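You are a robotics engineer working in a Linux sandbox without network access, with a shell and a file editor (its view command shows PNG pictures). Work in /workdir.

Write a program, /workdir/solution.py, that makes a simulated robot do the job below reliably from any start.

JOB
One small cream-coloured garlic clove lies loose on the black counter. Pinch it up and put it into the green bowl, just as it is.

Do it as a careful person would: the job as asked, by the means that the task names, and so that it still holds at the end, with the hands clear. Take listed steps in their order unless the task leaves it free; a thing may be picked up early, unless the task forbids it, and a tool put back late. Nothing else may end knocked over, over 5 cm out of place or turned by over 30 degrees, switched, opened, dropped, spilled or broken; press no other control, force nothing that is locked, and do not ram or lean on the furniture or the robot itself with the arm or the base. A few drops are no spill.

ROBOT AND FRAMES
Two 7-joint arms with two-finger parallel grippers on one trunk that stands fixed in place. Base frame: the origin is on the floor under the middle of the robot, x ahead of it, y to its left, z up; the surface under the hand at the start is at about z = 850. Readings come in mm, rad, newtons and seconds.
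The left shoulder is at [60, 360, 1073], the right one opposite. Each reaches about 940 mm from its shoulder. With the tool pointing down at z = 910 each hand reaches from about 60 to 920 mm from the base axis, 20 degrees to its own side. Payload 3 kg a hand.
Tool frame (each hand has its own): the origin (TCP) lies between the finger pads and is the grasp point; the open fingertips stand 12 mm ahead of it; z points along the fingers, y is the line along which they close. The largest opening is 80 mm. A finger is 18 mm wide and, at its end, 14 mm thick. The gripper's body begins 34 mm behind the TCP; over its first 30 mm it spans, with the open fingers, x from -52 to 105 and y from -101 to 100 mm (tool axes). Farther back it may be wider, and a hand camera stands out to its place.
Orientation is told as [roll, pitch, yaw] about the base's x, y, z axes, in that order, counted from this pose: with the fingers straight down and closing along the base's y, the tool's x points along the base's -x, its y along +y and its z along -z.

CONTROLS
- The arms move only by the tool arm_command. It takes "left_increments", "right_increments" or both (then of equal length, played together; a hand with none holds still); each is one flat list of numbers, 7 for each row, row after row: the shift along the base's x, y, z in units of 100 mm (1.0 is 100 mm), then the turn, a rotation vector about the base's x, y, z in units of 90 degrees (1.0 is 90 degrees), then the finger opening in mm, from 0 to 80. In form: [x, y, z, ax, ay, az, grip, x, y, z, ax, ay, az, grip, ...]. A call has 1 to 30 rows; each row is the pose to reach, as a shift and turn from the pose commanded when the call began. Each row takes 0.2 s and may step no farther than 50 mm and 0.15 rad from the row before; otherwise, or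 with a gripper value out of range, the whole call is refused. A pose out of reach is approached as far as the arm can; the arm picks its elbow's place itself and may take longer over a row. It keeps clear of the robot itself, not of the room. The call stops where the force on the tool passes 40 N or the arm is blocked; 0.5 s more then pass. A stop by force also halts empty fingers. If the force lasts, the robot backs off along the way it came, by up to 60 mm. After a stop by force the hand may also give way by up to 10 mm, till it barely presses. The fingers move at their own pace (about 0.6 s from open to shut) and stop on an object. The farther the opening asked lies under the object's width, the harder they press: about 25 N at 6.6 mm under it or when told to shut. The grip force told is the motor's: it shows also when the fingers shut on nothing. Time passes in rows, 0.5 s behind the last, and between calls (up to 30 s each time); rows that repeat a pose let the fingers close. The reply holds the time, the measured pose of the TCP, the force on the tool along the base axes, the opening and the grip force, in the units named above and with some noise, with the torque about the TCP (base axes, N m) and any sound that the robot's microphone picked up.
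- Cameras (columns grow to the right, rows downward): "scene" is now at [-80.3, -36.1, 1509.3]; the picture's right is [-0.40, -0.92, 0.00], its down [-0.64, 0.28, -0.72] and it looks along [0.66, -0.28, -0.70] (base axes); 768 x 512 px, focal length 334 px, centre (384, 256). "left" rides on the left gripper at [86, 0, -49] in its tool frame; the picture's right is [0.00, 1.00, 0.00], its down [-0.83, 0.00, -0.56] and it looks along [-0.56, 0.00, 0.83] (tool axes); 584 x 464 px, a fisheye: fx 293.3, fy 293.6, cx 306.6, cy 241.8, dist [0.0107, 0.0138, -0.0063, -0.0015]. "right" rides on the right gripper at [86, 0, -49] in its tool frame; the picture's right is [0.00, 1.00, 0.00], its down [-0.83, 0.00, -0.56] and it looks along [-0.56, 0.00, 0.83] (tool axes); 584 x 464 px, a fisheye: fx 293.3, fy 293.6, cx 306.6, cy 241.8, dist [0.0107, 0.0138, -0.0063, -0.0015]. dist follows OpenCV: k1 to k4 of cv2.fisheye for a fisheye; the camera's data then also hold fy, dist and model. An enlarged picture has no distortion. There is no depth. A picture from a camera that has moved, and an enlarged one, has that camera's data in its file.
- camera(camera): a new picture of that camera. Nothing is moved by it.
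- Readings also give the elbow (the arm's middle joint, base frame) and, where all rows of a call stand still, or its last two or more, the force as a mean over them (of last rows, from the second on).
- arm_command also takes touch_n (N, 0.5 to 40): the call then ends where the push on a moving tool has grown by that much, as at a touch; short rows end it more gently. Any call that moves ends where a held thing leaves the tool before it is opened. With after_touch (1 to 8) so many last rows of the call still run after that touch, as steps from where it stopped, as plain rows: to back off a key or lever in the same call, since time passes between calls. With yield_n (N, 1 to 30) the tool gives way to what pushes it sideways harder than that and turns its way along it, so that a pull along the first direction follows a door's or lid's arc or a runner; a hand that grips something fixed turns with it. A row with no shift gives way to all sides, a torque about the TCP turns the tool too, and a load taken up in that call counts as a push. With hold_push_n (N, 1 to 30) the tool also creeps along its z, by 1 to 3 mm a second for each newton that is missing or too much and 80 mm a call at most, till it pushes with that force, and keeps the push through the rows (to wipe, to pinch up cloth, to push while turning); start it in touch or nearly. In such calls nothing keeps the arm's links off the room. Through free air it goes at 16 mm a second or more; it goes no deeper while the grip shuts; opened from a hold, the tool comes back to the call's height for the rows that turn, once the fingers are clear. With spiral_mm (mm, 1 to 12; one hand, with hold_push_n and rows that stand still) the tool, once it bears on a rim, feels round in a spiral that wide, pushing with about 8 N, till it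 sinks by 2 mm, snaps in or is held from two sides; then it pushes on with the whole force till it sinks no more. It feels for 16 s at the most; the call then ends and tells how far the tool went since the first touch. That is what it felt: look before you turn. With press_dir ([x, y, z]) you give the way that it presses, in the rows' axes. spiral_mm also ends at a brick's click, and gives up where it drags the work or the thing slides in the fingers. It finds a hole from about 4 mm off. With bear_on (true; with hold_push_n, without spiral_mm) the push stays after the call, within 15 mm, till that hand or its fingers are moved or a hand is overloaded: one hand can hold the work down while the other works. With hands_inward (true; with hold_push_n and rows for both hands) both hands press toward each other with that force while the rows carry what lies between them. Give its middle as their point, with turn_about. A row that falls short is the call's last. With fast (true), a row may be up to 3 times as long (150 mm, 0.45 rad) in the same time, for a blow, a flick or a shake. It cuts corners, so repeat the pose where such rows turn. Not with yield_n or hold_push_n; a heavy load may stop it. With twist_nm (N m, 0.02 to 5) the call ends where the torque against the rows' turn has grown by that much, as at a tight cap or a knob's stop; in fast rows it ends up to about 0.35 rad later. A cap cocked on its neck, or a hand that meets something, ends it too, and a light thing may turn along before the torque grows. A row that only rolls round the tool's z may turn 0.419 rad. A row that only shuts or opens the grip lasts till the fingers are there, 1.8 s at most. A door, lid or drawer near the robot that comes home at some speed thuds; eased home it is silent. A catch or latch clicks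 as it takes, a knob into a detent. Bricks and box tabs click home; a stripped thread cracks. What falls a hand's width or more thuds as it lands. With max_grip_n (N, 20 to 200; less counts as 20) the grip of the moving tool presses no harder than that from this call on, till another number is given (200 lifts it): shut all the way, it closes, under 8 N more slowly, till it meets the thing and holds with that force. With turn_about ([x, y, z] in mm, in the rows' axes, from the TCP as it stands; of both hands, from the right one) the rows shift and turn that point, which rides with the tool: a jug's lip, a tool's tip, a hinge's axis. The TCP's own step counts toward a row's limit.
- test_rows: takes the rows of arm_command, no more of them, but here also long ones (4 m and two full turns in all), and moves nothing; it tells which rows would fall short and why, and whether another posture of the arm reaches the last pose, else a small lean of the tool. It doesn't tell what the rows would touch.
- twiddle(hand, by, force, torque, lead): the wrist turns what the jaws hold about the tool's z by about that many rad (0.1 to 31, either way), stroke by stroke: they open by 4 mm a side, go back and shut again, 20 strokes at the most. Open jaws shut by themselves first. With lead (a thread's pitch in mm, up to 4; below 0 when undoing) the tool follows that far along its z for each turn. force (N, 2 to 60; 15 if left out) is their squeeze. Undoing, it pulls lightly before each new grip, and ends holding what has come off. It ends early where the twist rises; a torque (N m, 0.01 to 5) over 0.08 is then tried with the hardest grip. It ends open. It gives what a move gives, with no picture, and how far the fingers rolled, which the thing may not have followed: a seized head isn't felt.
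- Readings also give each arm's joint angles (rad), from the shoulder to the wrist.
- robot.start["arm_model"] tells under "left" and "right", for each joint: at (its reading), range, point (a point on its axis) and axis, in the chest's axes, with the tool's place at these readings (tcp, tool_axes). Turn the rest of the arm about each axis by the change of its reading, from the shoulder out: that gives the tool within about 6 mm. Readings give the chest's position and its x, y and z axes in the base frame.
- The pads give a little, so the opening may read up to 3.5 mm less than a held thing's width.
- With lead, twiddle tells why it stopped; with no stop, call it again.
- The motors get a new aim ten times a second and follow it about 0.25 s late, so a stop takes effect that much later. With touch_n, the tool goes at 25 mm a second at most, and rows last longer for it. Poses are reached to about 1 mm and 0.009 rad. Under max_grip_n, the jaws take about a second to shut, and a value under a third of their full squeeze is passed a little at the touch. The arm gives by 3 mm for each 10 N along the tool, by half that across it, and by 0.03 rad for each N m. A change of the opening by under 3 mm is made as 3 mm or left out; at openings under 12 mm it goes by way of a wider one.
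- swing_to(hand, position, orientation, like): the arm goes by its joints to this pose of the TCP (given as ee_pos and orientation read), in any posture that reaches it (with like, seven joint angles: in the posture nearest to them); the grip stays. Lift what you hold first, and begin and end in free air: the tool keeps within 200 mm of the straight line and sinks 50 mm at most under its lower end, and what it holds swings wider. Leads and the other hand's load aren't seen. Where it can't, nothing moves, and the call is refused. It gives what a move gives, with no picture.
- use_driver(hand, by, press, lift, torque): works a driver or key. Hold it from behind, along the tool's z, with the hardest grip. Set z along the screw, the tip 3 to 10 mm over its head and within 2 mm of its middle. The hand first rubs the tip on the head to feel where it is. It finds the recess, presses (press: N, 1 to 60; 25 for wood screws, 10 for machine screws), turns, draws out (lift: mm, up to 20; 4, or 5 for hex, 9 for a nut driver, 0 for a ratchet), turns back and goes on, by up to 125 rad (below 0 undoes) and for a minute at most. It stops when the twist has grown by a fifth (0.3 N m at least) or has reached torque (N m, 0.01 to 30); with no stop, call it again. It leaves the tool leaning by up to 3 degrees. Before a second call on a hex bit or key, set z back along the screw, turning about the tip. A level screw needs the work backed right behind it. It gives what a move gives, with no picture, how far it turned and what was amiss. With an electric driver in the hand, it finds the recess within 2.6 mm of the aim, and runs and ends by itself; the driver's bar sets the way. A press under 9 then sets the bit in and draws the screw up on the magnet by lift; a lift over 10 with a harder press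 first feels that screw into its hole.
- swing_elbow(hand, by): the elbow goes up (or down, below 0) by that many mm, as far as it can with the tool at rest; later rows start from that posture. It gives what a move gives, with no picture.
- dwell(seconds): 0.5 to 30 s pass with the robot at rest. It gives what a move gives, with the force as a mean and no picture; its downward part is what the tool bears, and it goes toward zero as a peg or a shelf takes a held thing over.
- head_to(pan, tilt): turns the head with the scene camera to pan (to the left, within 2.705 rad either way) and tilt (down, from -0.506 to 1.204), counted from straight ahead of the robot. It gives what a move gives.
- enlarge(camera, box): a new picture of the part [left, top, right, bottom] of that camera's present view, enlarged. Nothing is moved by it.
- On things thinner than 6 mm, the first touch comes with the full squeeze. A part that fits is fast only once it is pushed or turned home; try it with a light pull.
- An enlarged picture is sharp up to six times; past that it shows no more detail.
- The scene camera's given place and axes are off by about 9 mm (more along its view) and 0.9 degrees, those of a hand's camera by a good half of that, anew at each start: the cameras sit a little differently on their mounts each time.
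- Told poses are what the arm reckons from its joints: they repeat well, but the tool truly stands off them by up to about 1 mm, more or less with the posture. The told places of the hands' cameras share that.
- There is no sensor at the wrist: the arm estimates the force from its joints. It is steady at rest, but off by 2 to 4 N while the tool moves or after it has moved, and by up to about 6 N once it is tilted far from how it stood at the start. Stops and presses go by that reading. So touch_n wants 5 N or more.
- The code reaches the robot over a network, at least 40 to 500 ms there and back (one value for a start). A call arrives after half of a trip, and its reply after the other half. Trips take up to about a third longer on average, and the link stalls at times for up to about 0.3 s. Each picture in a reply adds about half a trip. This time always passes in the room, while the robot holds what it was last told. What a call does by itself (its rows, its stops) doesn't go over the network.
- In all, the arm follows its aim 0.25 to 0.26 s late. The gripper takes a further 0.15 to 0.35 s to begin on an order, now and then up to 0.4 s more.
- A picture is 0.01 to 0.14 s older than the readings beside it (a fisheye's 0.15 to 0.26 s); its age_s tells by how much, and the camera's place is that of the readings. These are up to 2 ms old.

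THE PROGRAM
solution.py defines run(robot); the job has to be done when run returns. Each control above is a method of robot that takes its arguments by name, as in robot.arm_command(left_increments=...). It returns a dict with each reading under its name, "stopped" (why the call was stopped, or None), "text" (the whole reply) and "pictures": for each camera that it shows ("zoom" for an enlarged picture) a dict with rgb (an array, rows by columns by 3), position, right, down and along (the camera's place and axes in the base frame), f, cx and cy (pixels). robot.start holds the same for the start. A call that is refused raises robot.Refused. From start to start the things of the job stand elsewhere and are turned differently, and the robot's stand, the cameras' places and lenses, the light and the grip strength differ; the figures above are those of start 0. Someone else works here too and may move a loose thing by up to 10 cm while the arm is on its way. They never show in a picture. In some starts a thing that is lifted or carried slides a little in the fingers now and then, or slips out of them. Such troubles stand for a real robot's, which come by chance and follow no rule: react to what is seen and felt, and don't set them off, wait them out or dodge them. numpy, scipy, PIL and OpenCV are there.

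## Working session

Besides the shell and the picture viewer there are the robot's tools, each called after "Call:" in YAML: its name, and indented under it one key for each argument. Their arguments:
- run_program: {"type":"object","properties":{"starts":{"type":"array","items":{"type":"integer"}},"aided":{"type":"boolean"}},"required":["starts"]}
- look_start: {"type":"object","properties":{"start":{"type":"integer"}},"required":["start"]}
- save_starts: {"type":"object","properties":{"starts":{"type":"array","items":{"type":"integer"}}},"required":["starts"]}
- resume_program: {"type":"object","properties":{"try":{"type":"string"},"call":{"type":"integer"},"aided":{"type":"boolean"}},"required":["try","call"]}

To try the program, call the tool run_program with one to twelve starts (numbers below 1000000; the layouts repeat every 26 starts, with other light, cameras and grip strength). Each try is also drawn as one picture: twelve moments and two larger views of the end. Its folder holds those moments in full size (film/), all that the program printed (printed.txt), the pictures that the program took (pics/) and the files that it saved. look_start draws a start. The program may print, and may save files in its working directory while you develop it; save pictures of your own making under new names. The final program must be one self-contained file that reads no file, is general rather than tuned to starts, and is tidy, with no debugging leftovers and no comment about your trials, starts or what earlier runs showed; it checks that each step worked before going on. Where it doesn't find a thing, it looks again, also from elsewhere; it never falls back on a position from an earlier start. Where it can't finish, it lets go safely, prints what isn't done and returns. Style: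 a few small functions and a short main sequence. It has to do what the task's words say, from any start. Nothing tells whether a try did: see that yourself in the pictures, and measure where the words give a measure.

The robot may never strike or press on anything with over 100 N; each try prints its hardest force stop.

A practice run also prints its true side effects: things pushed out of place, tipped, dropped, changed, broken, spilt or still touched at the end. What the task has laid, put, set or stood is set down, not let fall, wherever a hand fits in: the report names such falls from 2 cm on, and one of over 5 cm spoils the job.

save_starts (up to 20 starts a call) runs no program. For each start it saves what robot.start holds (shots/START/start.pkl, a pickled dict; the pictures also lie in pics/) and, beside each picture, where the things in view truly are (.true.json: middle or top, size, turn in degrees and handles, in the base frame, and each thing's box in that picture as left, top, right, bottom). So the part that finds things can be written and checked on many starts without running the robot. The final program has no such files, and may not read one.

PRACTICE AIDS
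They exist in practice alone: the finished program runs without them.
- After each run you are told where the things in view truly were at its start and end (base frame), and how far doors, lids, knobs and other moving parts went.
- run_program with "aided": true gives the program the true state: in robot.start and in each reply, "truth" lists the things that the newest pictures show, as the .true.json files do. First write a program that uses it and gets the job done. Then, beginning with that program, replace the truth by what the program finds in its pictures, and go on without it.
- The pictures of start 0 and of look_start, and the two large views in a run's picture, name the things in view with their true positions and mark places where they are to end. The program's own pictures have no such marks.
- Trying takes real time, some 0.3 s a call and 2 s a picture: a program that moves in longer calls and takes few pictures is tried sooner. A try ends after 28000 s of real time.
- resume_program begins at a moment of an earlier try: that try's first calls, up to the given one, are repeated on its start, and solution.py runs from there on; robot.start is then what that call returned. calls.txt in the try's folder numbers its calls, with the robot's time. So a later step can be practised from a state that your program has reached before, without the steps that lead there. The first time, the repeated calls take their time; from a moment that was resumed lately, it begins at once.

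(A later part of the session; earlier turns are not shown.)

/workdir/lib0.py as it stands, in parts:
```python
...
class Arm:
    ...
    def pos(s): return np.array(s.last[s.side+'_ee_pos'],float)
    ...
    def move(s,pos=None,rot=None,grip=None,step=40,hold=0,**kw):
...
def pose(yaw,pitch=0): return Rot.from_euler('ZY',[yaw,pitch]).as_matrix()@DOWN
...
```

```bash
cd /workdir; grep -E "^(left|right) t|stopped in" runs/002_start0/printed.txt; cat runs/002_start0/calls.txt | cut -c1-150; ls runs/002_start0 runs/002_start0/pics runs/002_start0/film
```

```text
left t 2.5 pos [ 449.7  400.5 1199.7] [-0.003, -0.002, -0.002] F [0.0, -1.5, 2.7] gap 80.1 0.1 None []
right t 7.2 pos [ 467.4   26.8 1050. ] [0.0, 0.0, 0.0] F [-0.8, -0.5, 0.5] gap 80.1 0.0 None []
right t 9.9 pos [466.3  28.8 930.5] [0.0, 0.0, 0.0] F [-1.3, -0.9, 0.3] gap 80.1 0.0 None []
right t 12.1 pos [467.3  28.2 879.2] [0.0, 0.0, 0.0] F [0.0, -0.7, 1.1] gap 40.0 0.0 None []
right t 14.9 pos [467.2  27.8 862.4] [0.0, 0.0, 0.0] F [-0.9, 0.5, 0.6] gap 40.0 0.1 stopped in row 9 (right hand): the force on the tool changed by as much as was asked; the commanded pose now lies on the row's line, as far along as the tool got []
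stopped in row 9 (right hand): the force on the tool changed by as much as was asked; the commanded pose now lies on the row's line, as far along as the tool got
right t 16.2 pos [467.3  27.9 864.6] [0.0, 0.0, 0.0] F [-1.0, 0.5, 0.3] gap 40.0 0.0 None []
right t 19.2 pos [469.2  30.5 873.9] [0.002, -0.005, 0.002] F [1.5, 1.8, 4.9] gap 0.0 11.1 stopped in row 1 (right hand): the force on the tool passed its limit at 40 N (the readings are from after the stop); the commanded pose is now the measured one []
stopped in row 1 (right hand): the force on the tool passed its limit at 40 N (the readings are from after the stop); the commanded pose is now the measured one
right t 21.3 pos [468.5  30.1 902.7] [0.002, -0.005, 0.002] F [-0.5, 1.5, 0.1] gap 0.0 11.3 None []
right t 23.0 pos [467.3  27.6 960.8] [0.003, -0.007, 0.002] F [-0.6, -0.1, 1.4] gap 0.0 11.3 None []
right t 25.7 pos [ 547.6 -235.7  959.4] [0.004, -0.005, 0.004] F [-0.8, -0.6, 0.9] gap 0.0 11.1 None []
right t 27.3 pos [ 548.1 -235.6  900.4] [0.002, -0.005, 0.002] F [-0.9, -0.2, 0.4] gap 0.0 11.5 None []
right t 29.5 pos [ 548.5 -235.9  884.1] [0.002, -0.005, 0.002] F [-1.6, 0.4, 0.6] gap 0.0 11.4 stopped in row 7 (right hand): the force on the tool changed by as much as was asked; the commanded pose now lies on the row's line, as far along as the tool got []
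stopped in row 7 (right hand): the force on the tool changed by as much as was asked; the commanded pose now lies on the row's line, as far along as the tool got
right t 31.1 pos [ 548.5 -236.   886.2] [0.002, -0.005, 0.002] F [-1.2, 0.4, -0.3] gap 0.0 11.8 None []
right t 33.1 pos [ 548.5 -236.   886.1] [0.002, -0.005, 0.002] F [-1.2, 0.4, -0.3] gap 30.0 0.1 None []
right t 34.7 pos [ 547.7 -235.8 1006. ] [0.004, -0.007, 0.002] F [-1.0, -0.1, -1.6] gap 30.0 0.1 None []
1 2.5 s arm_command
2 3.9 s head_to
3 7.2 s arm_command
4 7.5 s camera
5 9.9 s arm_command
6 10.1 s camera
7 10.4 s enlarge
8 12.1 s arm_command
9 12.3 s camera
10 14.9 s arm_command
11 15.1 s camera
12 16.2 s arm_command
13 16.4 s camera
14 16.7 s enlarge
15 19.2 s arm_command
16 19.4 s camera
17 19.8 s enlarge
18 21.3 s arm_command
19 21.5 s camera
20 23.0 s arm_command
21 25.7 s arm_command
22 25.9 s camera
23 27.3 s arm_command
24 29.5 s arm_command
25 29.8 s camera
26 30.1 s camera
27 31.1 s arm_command
28 33.1 s arm_command
29 33.3 s camera
30 34.7 s arm_command
31 34.9 s camera
runs/002_start0:
calls.txt
film
film.png
pics
printed.txt
solution.py

runs/002_start0/film:
00_0s.png
01_7s.png
02_7s.png
03_12s.png
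04_16s.png
05_16s.png
06_22s.png
07_22s.png
08_27s.png
09_30s.png
10_30s.png
11_35s.png

runs/002_start0/pics:
000_left.json
000_left.png
000_right.json
000_right.png
000_scene.json
000_scene.png
005_right.json
005_right.png
007_right.json
007_right.png
008_zoom.json
008_zoom.png
010_right.json
010_right.png
013_right.json
013_right.png
015_scene.json
015_scene.png
016_zoom.json
016_zoom.png
018_right.json
018_right.png
019_zoom.json
019_zoom.png
021_right.json
021_right.png
025_right.json
025_right.png
029_right.json
029_right.png
030_scene.json
030_scene.png
033_right.json
033_right.png
035_right.json
035_right.png
```

View /workdir/runs/002_start0/film.png

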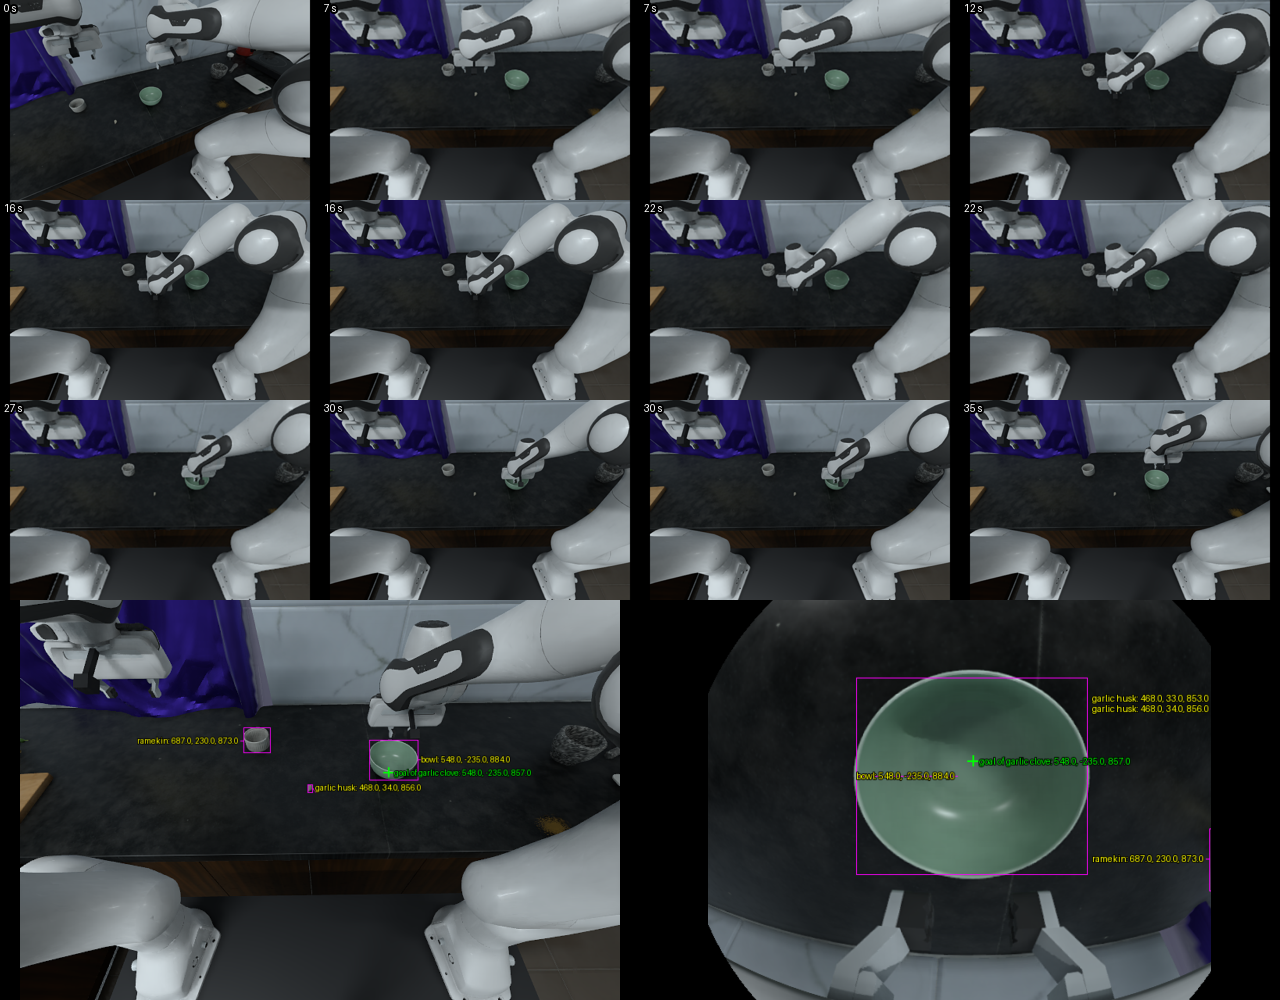

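```bash
cd /workdir; cat > grid.py <<'E'
import sys,numpy as np,cv2,os
out=sys.argv[1]; cols=int(sys.argv[2]); ims=[]
for f in sys.argv[3:]:
    im=cv2.imread(f); s=min(584/im.shape[1],464/im.shape[0]); im=cv2.resize(im,None,fx=s,fy=s,interpolation=cv2.INTER_AREA)
    c=np.zeros((464,584,3),np.uint8); c[:im.shape[0],:im.shape[1]]=im
    cv2.putText(c,'/'.join(f.split('/')[-3::2]),(5,18),0,0.55,(0,255,255),1); ims.append(c)
while len(ims)%cols: ims.append(ims[0]*0)
cv2.imwrite(out,np.vstack([np.hstack(ims[i:i+cols]) for i in range(0,len(ims),cols)]))
E
cd runs/002_start0/pics; python3 /workdir/grid.py /workdir/g.png 3 005_right.png 007_right.png 008_zoom.png 010_right.png 013_right.png 016_zoom.png 018_right.png 025_right.png 029_right.png; cat 008_zoom.json
```

```text
{"position": [380.2, 28.7, 979.0], "right": [-0.002, 1.0, 0.0026], "down": [0.8274, 0.0001, 0.5616], "along": [0.5616, 0.0032, -0.8274], "f": 1375.9, "cx": 294.9, "cy": 201.5, "age_s": 0.219}
```

View /workdir/g.png

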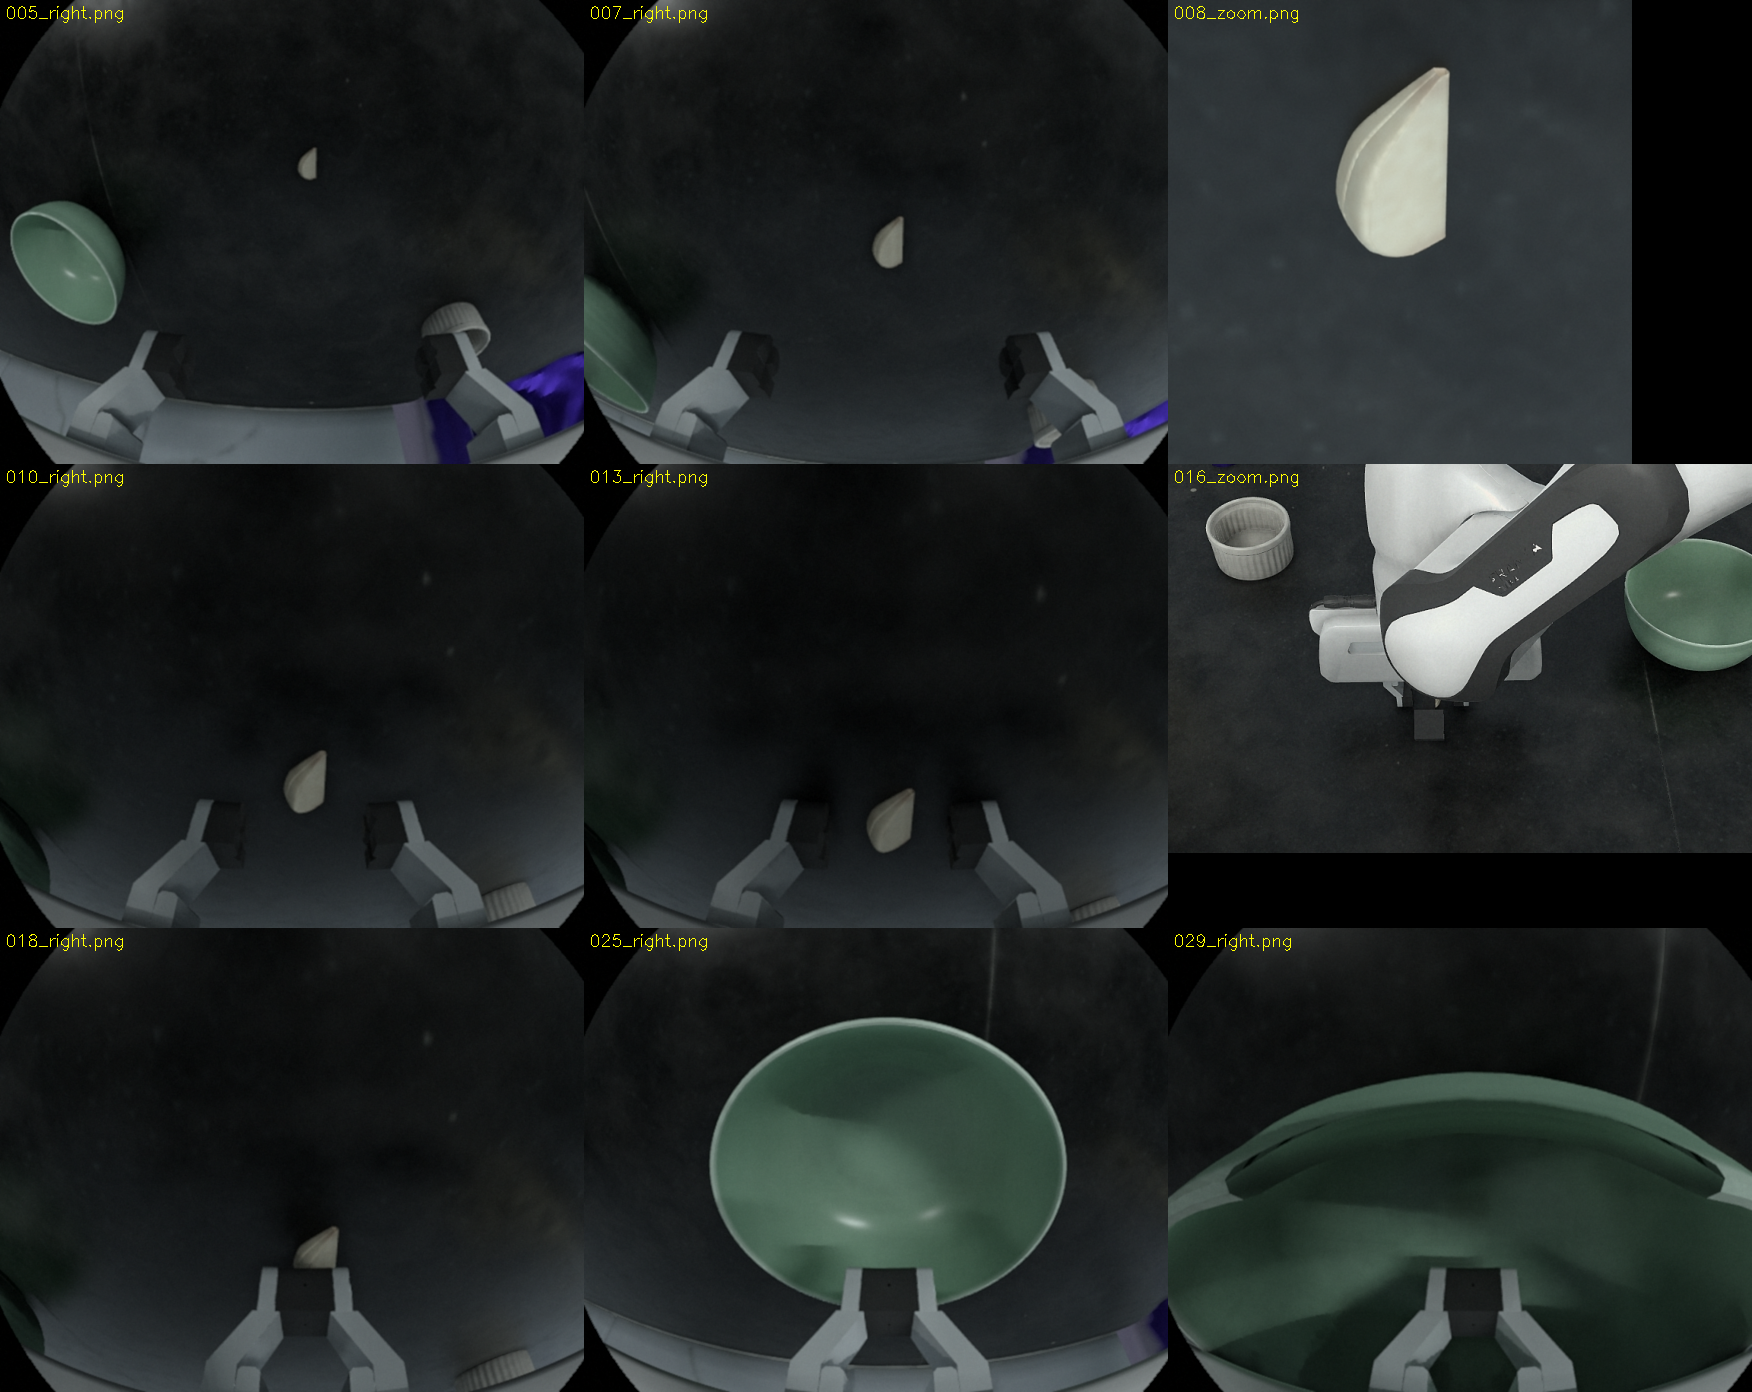

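```bash
cd /workdir; cat >> lib0.py <<'E'
def project(p,pts):
    d=np.atleast_2d(pts)-p['position']
    x,y,z=d@p['right'],d@p['down'],d@p['along']
    if p.get('model')=='fisheye':
        r=np.hypot(x,y); t=np.arctan2(r,z); k=p['dist']
        td=t*(1+k[0]*t**2+k[1]*t**4+k[2]*t**6+k[3]*t**8)
        return np.c_[p['cx']+p['f']*td*x/r,p['cy']+p['fy']*td*y/r]
    return np.c_[p['cx']+p['f']*x/z,p['cy']+p['f']*y/z]
def zoom(robot,cam,pt,half=45):
    p=robot.camera(camera=cam)['pictures'][cam]
    u,v=project(p,pt)[0]
    return robot.enlarge(camera=cam,box=[int(u-half),int(v-half),int(u+half),int(v+half)])
def clove(r):
    g=[t for t in r['truth'] if 'garlic' in t['name']]
    print('  clove',[(t['name'],t['centre'],t['yaw'],t['tilt'],t['foot_top_z']) for t in g])
    return np.array(g[0]['centre']) if g else None
E
cat lib0.py > solution.py; cat >> solution.py <<'E'
def run(robot):
    c=clove(robot.start)
    L,R=Arm(robot,'left'),Arm(robot,'right')
    L.move([450,400,1200])
    R.move([c[0],c[1],1000])
    R.move([c[0]-50,c[1],870])
    zoom(robot,'right',c)
    R.move([c[0]+86,c[1],950])
    zoom(robot,'right',c)
    R.move([c[0],c[1]+50,900],pose(-np.pi/2))
    R.move([c[0],c[1]+50,870])
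    zoom(robot,'right',c)
    R.move(R.pos+[0,0,60])
    R.move([c[0],c[1]-50,930],pose(0))
    R.move([c[0],c[1]-50,930],pose(np.pi/2))
    R.move([c[0],c[1]-50,870])
    zoom(robot,'right',c)
    R.move(R.pos+[0,0,60])
    R.move([c[0]+50,c[1],930],pose(np.pi))
    R.move([c[0]+50,c[1],870])
    zoom(robot,'right',c)
    R.move(R.pos+[0,0,60])
    R.move([c[0],c[1],900],pose(np.pi/2))
    R.move([c[0],c[1],880],pose(0),grip=32)
    R.move([c[0]+2,c[1],855],touch_n=5,step=3)
    r=R.move(grip=0,max_grip_n=20,hold=5,hold_push_n=5); print(r['text'][-400:])
    clove(zoom(robot,'right',c,60))
    R.move(R.pos+[0,0,15],step=5)
    clove(zoom(robot,'right',c+[0,0,15],60))
E
```

```text
(no output)
```

Call:
run_program:
  starts: [0]
  aided: true

```text
start 0: the program ran to its end; ended at 45 s after 33 calls; force stops 0; side effects: clove husk a is still touched; clove husk b is still touched; picture: runs/003_start0/film.png
truly, at the start (base frame, mm): bowl middle [548.0, -236.0, 884.0], turned 47.0 degrees; garlic husk middle [467.0, 28.0, 856.0], turned -90.0 degrees; garlic husk middle [467.0, 27.0, 853.0], turned -90.0 degrees; ramekin middle [687.0, 230.0, 873.0], turned -90.0 degrees
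truly, at the end (base frame, mm): garlic clove middle [467.0, 27.0, 868.0], turned -89.0 degrees; bowl middle [548.0, -236.0, 884.0], turned 47.0 degrees; garlic husk middle [467.0, 28.0, 869.0], turned -90.0 degrees; garlic husk middle [467.0, 27.0, 866.0], turned -89.0 degrees; ramekin middle [687.0, 230.0, 873.0], turned -90.0 degrees
1 0.0 None []
right t 12.9 pos [466.3  78.9 900.1] [-0.003, -0.002, -1.571] F [-1.6, 0.2, -0.3] gap 80.1 0.1 None []
right t 14.0 pos [467.4  77.8 869.5] [-0.003, -0.003, -1.569] F [-1.7, 0.4, 0.1] gap 80.1 0.1 None []
right t 15.8 pos [467.7  77.6 929.4] [-0.003, -0.002, -1.569] F [-2.5, 0.4, -1.1] gap 80.1 0.1 None []
right t 18.9 pos [466.5 -21.8 930.5] [0.005, 0.002, 0.002] F [-1.4, 0.3, -0.7] gap 80.1 0.1 None []
right t 22.1 pos [466.8 -22.4 930. ] [-0.003, 0.002, 1.569] F [-0.2, 1.0, -0.6] gap 80.1 0.1 None []
right t 23.2 pos [467.6 -22.3 870.5] [-0.003, 0.002, 1.564] F [-1.2, -0.5, 1.2] gap 80.1 0.0 None []
right t 24.9 pos [467.4 -21.2 930.2] [-0.005, 0.001, 1.566] F [-0.9, 0.5, -0.9] gap 80.1 0.1 None []
right t 28.1 pos [516.9  27.6 930. ] [0.003, -0.002, -3.136] F [-0.5, 0.3, 0.5] gap 80.1 0.0 None []
right t 29.2 pos [517.   27.9 869.8] [0.003, -0.002, -3.142] F [0.5, 1.2, -0.8] gap 80.1 0.1 None []
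right t 31.0 pos [517.1  28.1 929.5] [0.003, -0.002, -3.14] F [-0.6, 0.7, 0.0] gap 80.1 0.0 None []
right t 34.1 pos [467.   27.9 900.1] [0.004, 0.0, 1.569] F [-0.3, 0.0, -1.0] gap 80.1 0.1 None []
right t 37.2 pos [466.8  28.2 880.6] [-0.003, 0.002, -0.003] F [-1.1, -0.5, 0.7] gap 32.2 0.1 None []
right t 39.6 pos [468.9  27.9 862.6] [-0.004, 0.002, 0.0] F [-1.2, -0.3, 0.1] gap 32.2 0.0 stopped in row 8 (right hand): the force on the tool changed by as much as was asked; the commanded pose now lies on the row's line, as far along as the tool got []
right t 42.5 pos [468.8  28.1 862.8] [-0.004, 0.002, 0.0] F [-2.6, -1.3, 5.0] gap 15.4 17.2 None []
5.14]
right_ft_torque: [0.02, 0.06, 0.05]
right_finger_gap: 15.4
right_gripper_force: 17.2
right_joint angles: [1.574, 0.532, -0.815, 2.14, 0.597, 0.714, 0.358]
right_elbow: [119.1, -151.0, 1316.1]
right joints allow a turn about the tool's z of: [1.92, -5.061]
chest position: [0.0, -0.1, 1073.0]
chest axes: [[1.0, 0.0, 0.0001], [0.0, 1.0, 0.0], [-0.0001, 0.0, 1.0]]
head pan, tilt: [-0.407, 0.771]
  clove [('garlic clove', [467.0, 27.0, 855.0], -90.0, 90, [847.0, 863.0]), ('garlic husk', [467.0, 28.0, 856.0], -90.0, 90, [848.0, 864.0]), ('garlic husk', [467.0, 27.0, 853.0], -90.0, 90, [846.0, 859.0])]
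right t 44.5 pos [468.4  27.7 875.9] [-0.004, 0.002, 0.0] F [-0.6, 0.7, -0.3] gap 15.4 16.8 None []
  clove [('garlic clove', [467.0, 27.0, 868.0], -89.0, 90, [860.0, 876.0]), ('garlic husk', [467.0, 28.0, 869.0], -90.0, 90, [861.0, 877.0]), ('garlic husk', [467.0, 27.0, 866.0], -89.0, 90, [859.0, 872.0])]
```

```bash
cd /workdir/runs/003_start0/pics; python3 /workdir/grid.py /workdir/g.png 4 *zoom.png; python3 -c "
import cv2; im=cv2.imread('/workdir/g.png'); cv2.imwrite('/workdir/g.png',cv2.resize(im,None,fx=.75,fy=.75,interpolation=cv2.INTER_AREA))"
```

```text
(no output)
```

View /workdir/g.png

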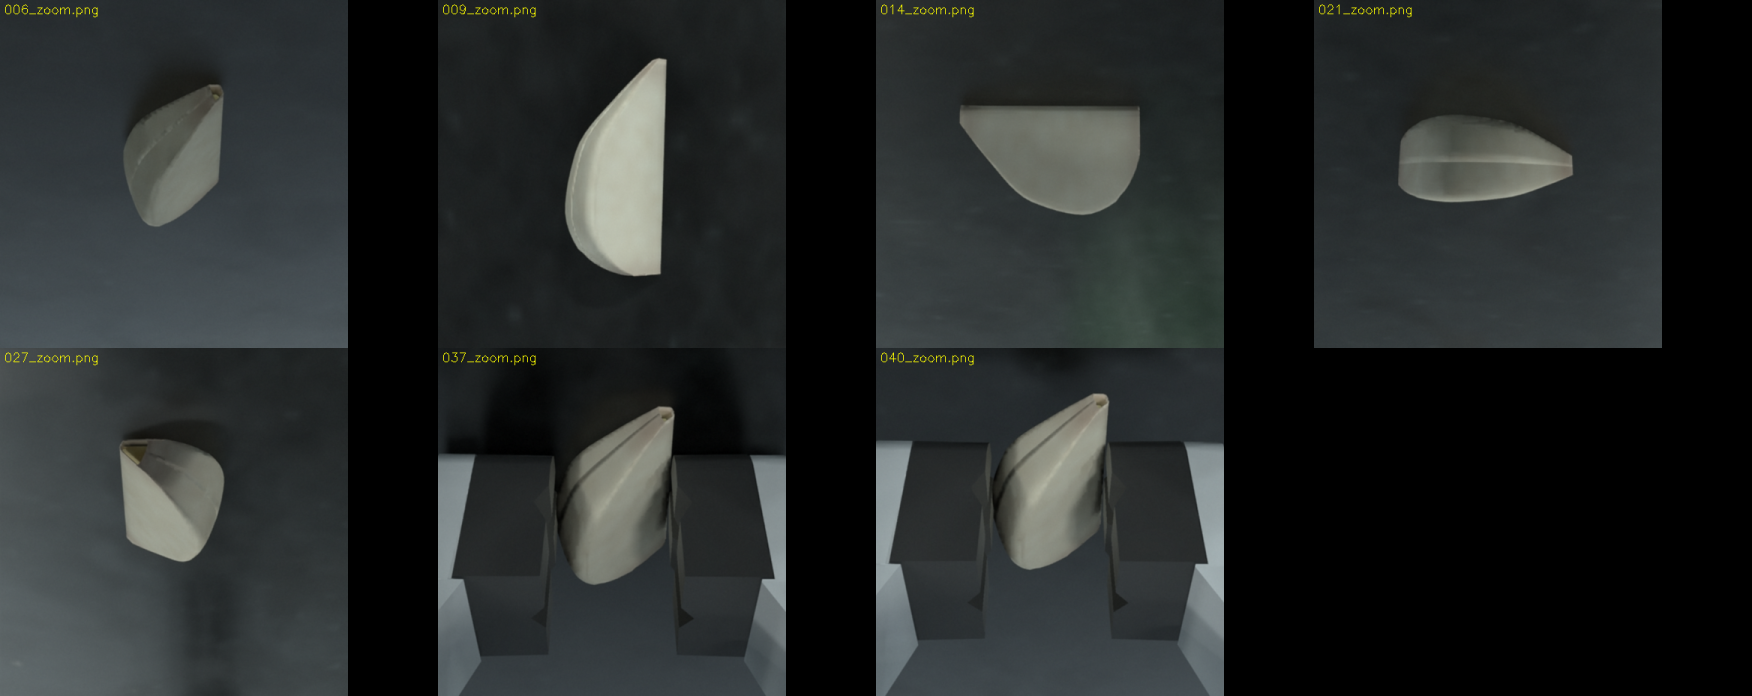

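```bash
cd /workdir; cat > exp3.py <<'E'
import io,contextlib
def quiet(f,*a,**k):
    with contextlib.redirect_stdout(io.StringIO()): return f(*a,**k)
def state(robot,cam='right'):
    r=robot.camera(camera=cam)
    g=[t for t in r['truth'] if 'husk' in t['name']]
    return g
def brief(g): return [(t['centre'],t['yaw'],t['tilt'],t['foot_top_z']) for t in g[:1]]
def trial(robot,R,g,dyaw,pitch,off=0,dx=0,push=5):
    c=np.array(g[0]['centre'],float); yaw0=np.radians(g[0]['yaw']+90)
    yaw=yaw0+np.radians(dyaw); p=np.radians(pitch)
    rot=pose(yaw,p)
    corner=np.array([-9*np.sign(pitch),0,12.])
    ax=np.array([np.cos(yaw0),np.sin(yaw0),0])
    tip=np.r_[c[:2],850]+ax*(2+dx)+rot[:,1]*off
    tcp=tip-rot@corner
    op=min(80,40+2*abs(off))
    quiet(R.move,tcp+[0,0,40],rot,grip=op)
    quiet(R.move,tcp+[0,0,6])
    quiet(R.move,tcp-[0,0,6],touch_n=5,step=3); z0=R.pos[2]-tcp[2]
    r=quiet(R.move,grip=0,max_grip_n=20,hold=5,hold_push_n=push,press_dir=[0,0,-1])
    g1=r['right_finger_gap']; z1=R.pos[2]-tcp[2]; st=r['stopped']; F=r['right_ft_force']
    base=R.pos
    quiet(R.move,base+[0,0,20],step=7)
    quiet(R.move,base+[0,60,20],step=40); r=quiet(R.move,base+[0,0,20],step=40)
    h=state(robot)
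    print(f'dyaw {dyaw} pitch {pitch} off {off} dx {dx}: z0 {z0:.1f} z1 {z1:.1f} F {F} gap {g1} -> {r["right_finger_gap"]}',(st or '')[:60],brief(h))
    quiet(R.move,np.r_[np.array([467,28])+base[:2]-np.array(h[0]['centre'][:2]),base[2]+6] if r['right_finger_gap']>5 else base+[0,0,6],step=7)
    quiet(R.move,R.pos-[0,0,8],touch_n=5,step=3)
    quiet(R.move,grip=40,hold=2)
    quiet(R.move,R.pos+[0,0,40])
    return state(robot)
def run(robot):
    L,R=Arm(robot,'left'),Arm(robot,'right')
    L.move([450,400,1200])
    R.move([467,28,950])
    g=state(robot)
    for a in TRIALS: g=trial(robot,R,g,*a)
E
(cat lib0.py exp3.py; echo "TRIALS=[(0,15),(0,30),(0,45),(0,-15),(0,0,28),(0,0,-28),(25,0),(-25,0),(45,0),(-45,0)]") > solution.py
```

```text
(no output)
```

Call:
run_program:
  starts: [0]
  aided: true

```text
start 0: the program ran to its end; ended at 184 s after 133 calls; force stops 3, the hardest at 40 N; side effects: none; picture: runs/004_start0/film.png
truly, at the start (base frame, mm): bowl middle [548.0, -236.0, 884.0], turned 47.0 degrees; garlic husk middle [467.0, 28.0, 856.0], turned -90.0 degrees; garlic husk middle [467.0, 27.0, 853.0], turned -90.0 degrees; ramekin middle [687.0, 230.0, 873.0], turned -90.0 degrees
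truly, at the end (base frame, mm): bowl middle [548.0, -236.0, 884.0], turned 47.0 degrees; garlic husk middle [467.0, 28.0, 856.0], turned -68.0 degrees; ramekin middle [687.0, 230.0, 873.0], turned -90.0 degrees
left t 2.5 pos [ 449.7  400.5 1199.7] [-0.003, -0.002, -0.002] F [0.0, -1.5, 2.7] gap 80.1 0.1 None []
right t 6.1 pos [467.2  27.6 951.6] [0.0, 0.0, 0.0] F [-0.1, 0.4, 0.4] gap 80.1 0.0 None []
dyaw 0 pitch 15 off 0 dx 0: z0 0.3 z1 0.7 F [-2.7, -0.5, 5.8] gap 14.6 -> 14.6  [([468.0, 27.0, 876.0], -89.0, 90, [868.0, 884.0])]
dyaw 0 pitch 30 off 0 dx 0: z0 0.3 z1 0.4 F [-2.7, -0.2, 4.8] gap 14.6 -> 14.6  [([467.0, 30.0, 876.0], -89.0, 90, [868.0, 884.0])]
dyaw 0 pitch 45 off 0 dx 0: z0 0.4 z1 0.5 F [-1.8, -0.5, 5.1] gap 14.8 -> 14.6  [([467.0, 27.0, 877.0], -90.0, 90, [869.0, 885.0])]
dyaw 0 pitch -15 off 0 dx 0: z0 0.4 z1 0.4 F [-2.3, -3.1, 4.4] gap 15.4 -> 15.4  [([467.0, 28.0, 876.0], -89.0, 90, [869.0, 884.0])]
dyaw 0 pitch 0 off 28 dx 0: z0 0.6 z1 0.6 F [-2.5, -1.2, 4.9] gap 16.8 -> 16.8  [([463.0, 52.0, 876.0], -78.0, 90, [869.0, 884.0])]
dyaw 0 pitch 0 off -28 dx 0: z0 0.4 z1 0.7 F [-0.9, -1.5, 1.5] gap 16.0 -> 16.0  [([474.0, 1.0, 875.0], -72.0, 91, [868.0, 883.0])]
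dyaw 25 pitch 0 off 0 dx 0: z0 0.4 z1 0.6 F [-1.4, 0.2, 1.6] gap 16.2 -> 0.0 stopped in row 1 (right hand): the force on the tool passed  [([467.0, 27.0, 856.0], -45.0, 90, [848.0, 864.0])]
dyaw -25 pitch 0 off 0 dx 0: z0 0.5 z1 12.0 F [0.6, 1.1, 3.1] gap 0.0 -> 0.0 stopped in row 1 (right hand): the force on the tool passed  [([467.0, 33.0, 856.0], -68.0, 90, [848.0, 864.0])]
dyaw 45 pitch 0 off 0 dx 0: z0 0.6 z1 0.8 F [-2.9, -1.3, 4.8] gap 25.5 -> 25.5  [([470.0, 34.0, 876.0], -64.0, 89, [868.0, 884.0])]
dyaw -45 pitch 0 off 0 dx 0: z0 0.4 z1 0.6 F [-3.0, -1.8, 4.7] gap 20.7 -> 20.7  [([465.0, 24.0, 876.0], -67.0, 90, [868.0, 884.0])]
```

```bash
cd /workdir; cat runs/004_start0/printed.txt | cut -c1-260
```

```text
left t 2.5 pos [ 449.7  400.5 1199.7] [-0.003, -0.002, -0.002] F [0.0, -1.5, 2.7] gap 80.1 0.1 None []
right t 6.1 pos [467.2  27.6 951.6] [0.0, 0.0, 0.0] F [-0.1, 0.4, 0.4] gap 80.1 0.0 None []
dyaw 0 pitch 15 off 0 dx 0: z0 0.3 z1 0.7 F [-2.7, -0.5, 5.8] gap 14.6 -> 14.6  [([468.0, 27.0, 876.0], -89.0, 90, [868.0, 884.0])]
dyaw 0 pitch 30 off 0 dx 0: z0 0.3 z1 0.4 F [-2.7, -0.2, 4.8] gap 14.6 -> 14.6  [([467.0, 30.0, 876.0], -89.0, 90, [868.0, 884.0])]
dyaw 0 pitch 45 off 0 dx 0: z0 0.4 z1 0.5 F [-1.8, -0.5, 5.1] gap 14.8 -> 14.6  [([467.0, 27.0, 877.0], -90.0, 90, [869.0, 885.0])]
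dyaw 0 pitch -15 off 0 dx 0: z0 0.4 z1 0.4 F [-2.3, -3.1, 4.4] gap 15.4 -> 15.4  [([467.0, 28.0, 876.0], -89.0, 90, [869.0, 884.0])]
dyaw 0 pitch 0 off 28 dx 0: z0 0.6 z1 0.6 F [-2.5, -1.2, 4.9] gap 16.8 -> 16.8  [([463.0, 52.0, 876.0], -78.0, 90, [869.0, 884.0])]
dyaw 0 pitch 0 off -28 dx 0: z0 0.4 z1 0.7 F [-0.9, -1.5, 1.5] gap 16.0 -> 16.0  [([474.0, 1.0, 875.0], -72.0, 91, [868.0, 883.0])]
dyaw 25 pitch 0 off 0 dx 0: z0 0.4 z1 0.6 F [-1.4, 0.2, 1.6] gap 16.2 -> 0.0 stopped in row 1 (right hand): the force on the tool passed  [([467.0, 27.0, 856.0], -45.0, 90, [848.0, 864.0])]
dyaw -25 pitch 0 off 0 dx 0: z0 0.5 z1 12.0 F [0.6, 1.1, 3.1] gap 0.0 -> 0.0 stopped in row 1 (right hand): the force on the tool passed  [([467.0, 33.0, 856.0], -68.0, 90, [848.0, 864.0])]
dyaw 45 pitch 0 off 0 dx 0: z0 0.6 z1 0.8 F [-2.9, -1.3, 4.8] gap 25.5 -> 25.5  [([470.0, 34.0, 876.0], -64.0, 89, [868.0, 884.0])]
dyaw -45 pitch 0 off 0 dx 0: z0 0.4 z1 0.6 F [-3.0, -1.8, 4.7] gap 20.7 -> 20.7  [([465.0, 24.0, 876.0], -67.0, 90, [868.0, 884.0])]
```

```bash
cd /workdir; python3 - <<'E'
s=open('exp3.py').read()
s=s.replace("def trial(robot,R,g,dyaw,pitch,off=0,dx=0,push=5):","def trial(robot,R,g,dyaw,pitch,off=0,dx=0,push=5,first=11):")
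s=s.replace("""    r=quiet(R.move,grip=0,max_grip_n=20,hold=5,hold_push_n=push,press_dir=[0,0,-1])
""","""    rows=[]
    for o in [op]*5+[first]*3: rows+=[0,0,0,0,0,0,o]
    t0=R.last['time']
    r=R.last=robot.arm_command(right_increments=rows,max_grip_n=20,hold_push_n=push,press_dir=[0,0,-1]); R.grip=first
    print(f"   stage1 dt {r['time']-t0:.1f} z {R.pos[2]-tcp[2]:.1f} gap {r['right_finger_gap']} gf {r['right_gripper_force']} F {r['right_ft_force']}",(r['stopped'] or '')[:70])
""")
s=s.replace("print(f'dyaw","print(f'push {push} gf {r[\"right_gripper_force\"]} dyaw")
s=s.replace("    quiet(R.move,np.r_[np.array([467,28])","    quiet(R.move,np.r_[np.array([467,28])")
open('exp3.py','w').write(s)
E
(cat lib0.py exp3.py; echo "TRIALS=[(0,0,0,0,8),(10,0,0,0,8),(-10,0,0,0,8),(25,0,0,0,8),(-25,0,0,0,8),(0,0,0,6,8),(0,0,0,-6,8),(25,20,0,0,8),(-25,20,0,0,8),(10,30,0,5,8),(-10,30,0,-5,8),(0,30,0,-5,8),(0,30,0,5,8)]") > solution.py
```

```text
(no output)
```

Call:
run_program:
  starts: [0]
  aided: true

```text
start 0: the program ran to its end; ended at 237 s after 172 calls; force stops 3, the hardest at 42 N; side effects: none; picture: runs/005_start0/film.png
truly, at the start (base frame, mm): bowl middle [548.0, -236.0, 884.0], turned 47.0 degrees; garlic husk middle [467.0, 28.0, 856.0], turned -90.0 degrees; garlic husk middle [467.0, 27.0, 853.0], turned -90.0 degrees; ramekin middle [687.0, 230.0, 873.0], turned -90.0 degrees
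truly, at the end (base frame, mm): garlic clove middle [464.0, 25.0, 853.0], turned 128.0 degrees; bowl middle [548.0, -236.0, 884.0], turned 47.0 degrees; garlic husk middle [465.0, 25.0, 855.0], turned 115.0 degrees; garlic husk middle [463.0, 25.0, 852.0], turned 130.0 degrees; ramekin middle [687.0, 230.0, 873.0], turned -90.0 degrees
 0: z0 0.5 z1 0.3 F [-0.6, 0.2, 1.3] gap 24.1 -> 11.2 stopped in row 6 (right hand): the force on the tool passed  [([467.0, 28.0, 856.0], -78.0, 90, [848.0, 864.0])]
   stage1 dt 2.5 z 0.4 gap 16.8 gf 0.0 F [-0.6, 1.4, -0.9] stopped in row 6 (right hand): the force on the tool passed its limit 
push 8 gf 0.1 dyaw 25 pitch 0 off 0 dx 0: z0 0.3 z1 0.4 F [-0.6, 1.4, -0.9] gap 16.8 -> 10.9 stopped in row 6 (right hand): the force on the tool passed  [([467.0, 29.0, 856.0], -57.0, 90, [848.0, 864.0])]
   stage1 dt 7.1 z 1.9 gap 15.7 gf 12.2 F [-1.4, 2.0, 7.7] 
push 8 gf 0.1 dyaw -25 pitch 0 off 0 dx 0: z0 0.4 z1 1.9 F [-1.4, 2.0, 7.7] gap 15.7 -> 10.9  [([465.0, 31.0, 856.0], -78.0, 90, [848.0, 864.0])]
   stage1 dt 3.1 z 0.4 gap 15.4 gf 16.4 F [-2.3, -0.1, 7.7] 
push 8 gf 16.7 dyaw 0 pitch 0 off 0 dx 6: z0 0.3 z1 0.4 F [-2.3, -0.1, 7.7] gap 15.4 -> 15.4  [([465.0, 31.0, 877.0], -79.0, 90, [869.0, 885.0])]
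   stage1 dt 3.1 z 0.4 gap 15.4 gf 16.3 F [-3.4, -0.2, 7.8] 
push 8 gf 16.4 dyaw 0 pitch 0 off 0 dx -6: z0 0.4 z1 0.4 F [-3.4, -0.2, 7.8] gap 15.4 -> 15.4  [([468.0, 27.0, 876.0], -78.0, 90, [868.0, 884.0])]
   stage1 dt 3.4 z 6.4 gap 11.5 gf 0.5 F [-0.9, 1.6, 4.9] stopped in row 6 (right hand): the force on the tool passed its limit 
push 8 gf 0.0 dyaw 25 pitch 20 off 0 dx 0: z0 0.2 z1 6.4 F [-0.9, 1.6, 4.9] gap 11.5 -> 11.2 stopped in row 6 (right hand): the force on the tool passed  [([464.0, 24.0, 856.0], -36.0, 90, [848.0, 863.0])]
   stage1 dt 3.3 z 0.3 gap 14.6 gf 9.5 F [-1.1, -0.4, 6.8] 
push 8 gf 0.0 dyaw -25 pitch 20 off 0 dx 0: z0 0.3 z1 0.3 F [-1.1, -0.4, 6.8] gap 14.6 -> 10.4  [([464.0, 40.0, 855.0], 145.0, 108, [845.0, 864.0])]
   stage1 dt 3.1 z 0.3 gap 11.5 gf 1.2 F [-4.7, -1.8, 8.4] 
push 8 gf 0.0 dyaw 10 pitch 30 off 0 dx 5: z0 0.4 z1 0.3 F [-4.7, -1.8, 8.4] gap 11.5 -> 11.2  [([465.0, 49.0, 855.0], 129.0, 113, [844.0, 866.0])]
   stage1 dt 4.3 z 0.2 gap 15.1 gf 14.8 F [-1.1, -0.3, 7.2] 
push 8 gf 15.0 dyaw -10 pitch 30 off 0 dx -5: z0 0.2 z1 0.2 F [-1.1, -0.3, 7.2] gap 15.1 -> 15.1  [([471.0, 54.0, 875.0], 70.0, 63, [861.0, 889.0])]
   stage1 dt 3.3 z 0.1 gap 15.7 gf 16.1 F [-1.0, -0.4, 6.9] 
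push 8 gf 16.2 dyaw 0 pitch 30 off 0 dx -5: z0 0.2 z1 0.1 F [-1.0, -0.4, 6.9] gap 15.7 -> 15.7  [([467.0, 27.0, 876.0], 107.0, 75, [865.0, 888.0])]
   stage1 dt 3.7 z 0.3 gap 15.1 gf 14.5 F [-3.3, 0.0, 8.2] 
push 8 gf 14.5 dyaw 0 pitch 30 off 0 dx 5: z0 0.3 z1 0.3 F [-3.3, 0.0, 8.2] gap 15.1 -> 15.1  [([466.0, 29.0, 875.0], 86.0, 72, [862.0, 887.0])]
```

```bash
cd /workdir; head -10 runs/005_start0/printed.txt | cut -c1-260
```

```text
left t 2.5 pos [ 449.6  400.3 1199.7] [-0.003, -0.002, -0.002] F [0.3, -1.4, 2.7] gap 80.1 0.1 None []
right t 5.4 pos [466.4  28.3 949.9] [-0.002, 0.0, 0.0] F [-0.3, 0.2, 1.2] gap 80.1 0.0 None []
   stage1 dt 3.3 z 0.3 gap 15.4 gf 15.7 F [-1.9, -0.2, 9.6] 
push 8 gf 15.9 dyaw 0 pitch 0 off 0 dx 0: z0 0.3 z1 0.3 F [-1.9, -0.2, 9.6] gap 15.4 -> 15.4  [([467.0, 29.0, 877.0], -90.0, 91, [869.0, 885.0])]
   stage1 dt 3.5 z 0.4 gap 15.4 gf 15.5 F [-2.1, -0.5, 7.5] 
push 8 gf 15.1 dyaw 10 pitch 0 off 0 dx 0: z0 0.5 z1 0.4 F [-2.1, -0.5, 7.5] gap 15.4 -> 15.4  [([467.0, 28.0, 876.0], -79.0, 90, [868.0, 884.0])]
   stage1 dt 2.4 z 0.3 gap 24.1 gf 0.0 F [-0.6, 0.2, 1.3] stopped in row 6 (right hand): the force on the tool passed its limit 
push 8 gf 0.0 dyaw -10 pitch 0 off 0 dx 0: z0 0.5 z1 0.3 F [-0.6, 0.2, 1.3] gap 24.1 -> 11.2 stopped in row 6 (right hand): the force on the tool passed  [([467.0, 28.0, 856.0], -78.0, 90, [848.0, 864.0])]
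   stage1 dt 2.5 z 0.4 gap 16.8 gf 0.0 F [-0.6, 1.4, -0.9] stopped in row 6 (right hand): the force on the tool passed its limit 
push 8 gf 0.1 dyaw 25 pitch 0 off 0 dx 0: z0 0.3 z1 0.4 F [-0.6, 1.4, -0.9] gap 16.8 -> 10.9 stopped in row 6 (right hand): the force on the tool passed  [([467.0, 29.0, 856.0], -57.0, 90, [848.0, 864.0])]
```

```bash
cd /workdir/runs/005_start0/pics; python3 - <<'E'
import cv2,glob,numpy as np
fs=sorted(glob.glob('*right.png'))[1:]
ims=[]
for f in fs[-16:]:
    im=cv2.imread(f)[240:420,216:396]; im=cv2.resize(im,(360,360),interpolation=cv2.INTER_CUBIC); im=cv2.convertScaleAbs(im,alpha=1.4)
    cv2.putText(im,f,(5,18),0,0.55,(0,255,255),1); ims.append(im)
cv2.imwrite('/workdir/g.png',cv2.resize(np.vstack([np.hstack(ims[i:i+4]) for i in range(0,16,4)]),None,fx=.8,fy=.8,interpolation=cv2.INTER_AREA))
E
```

```text
(no output)
```

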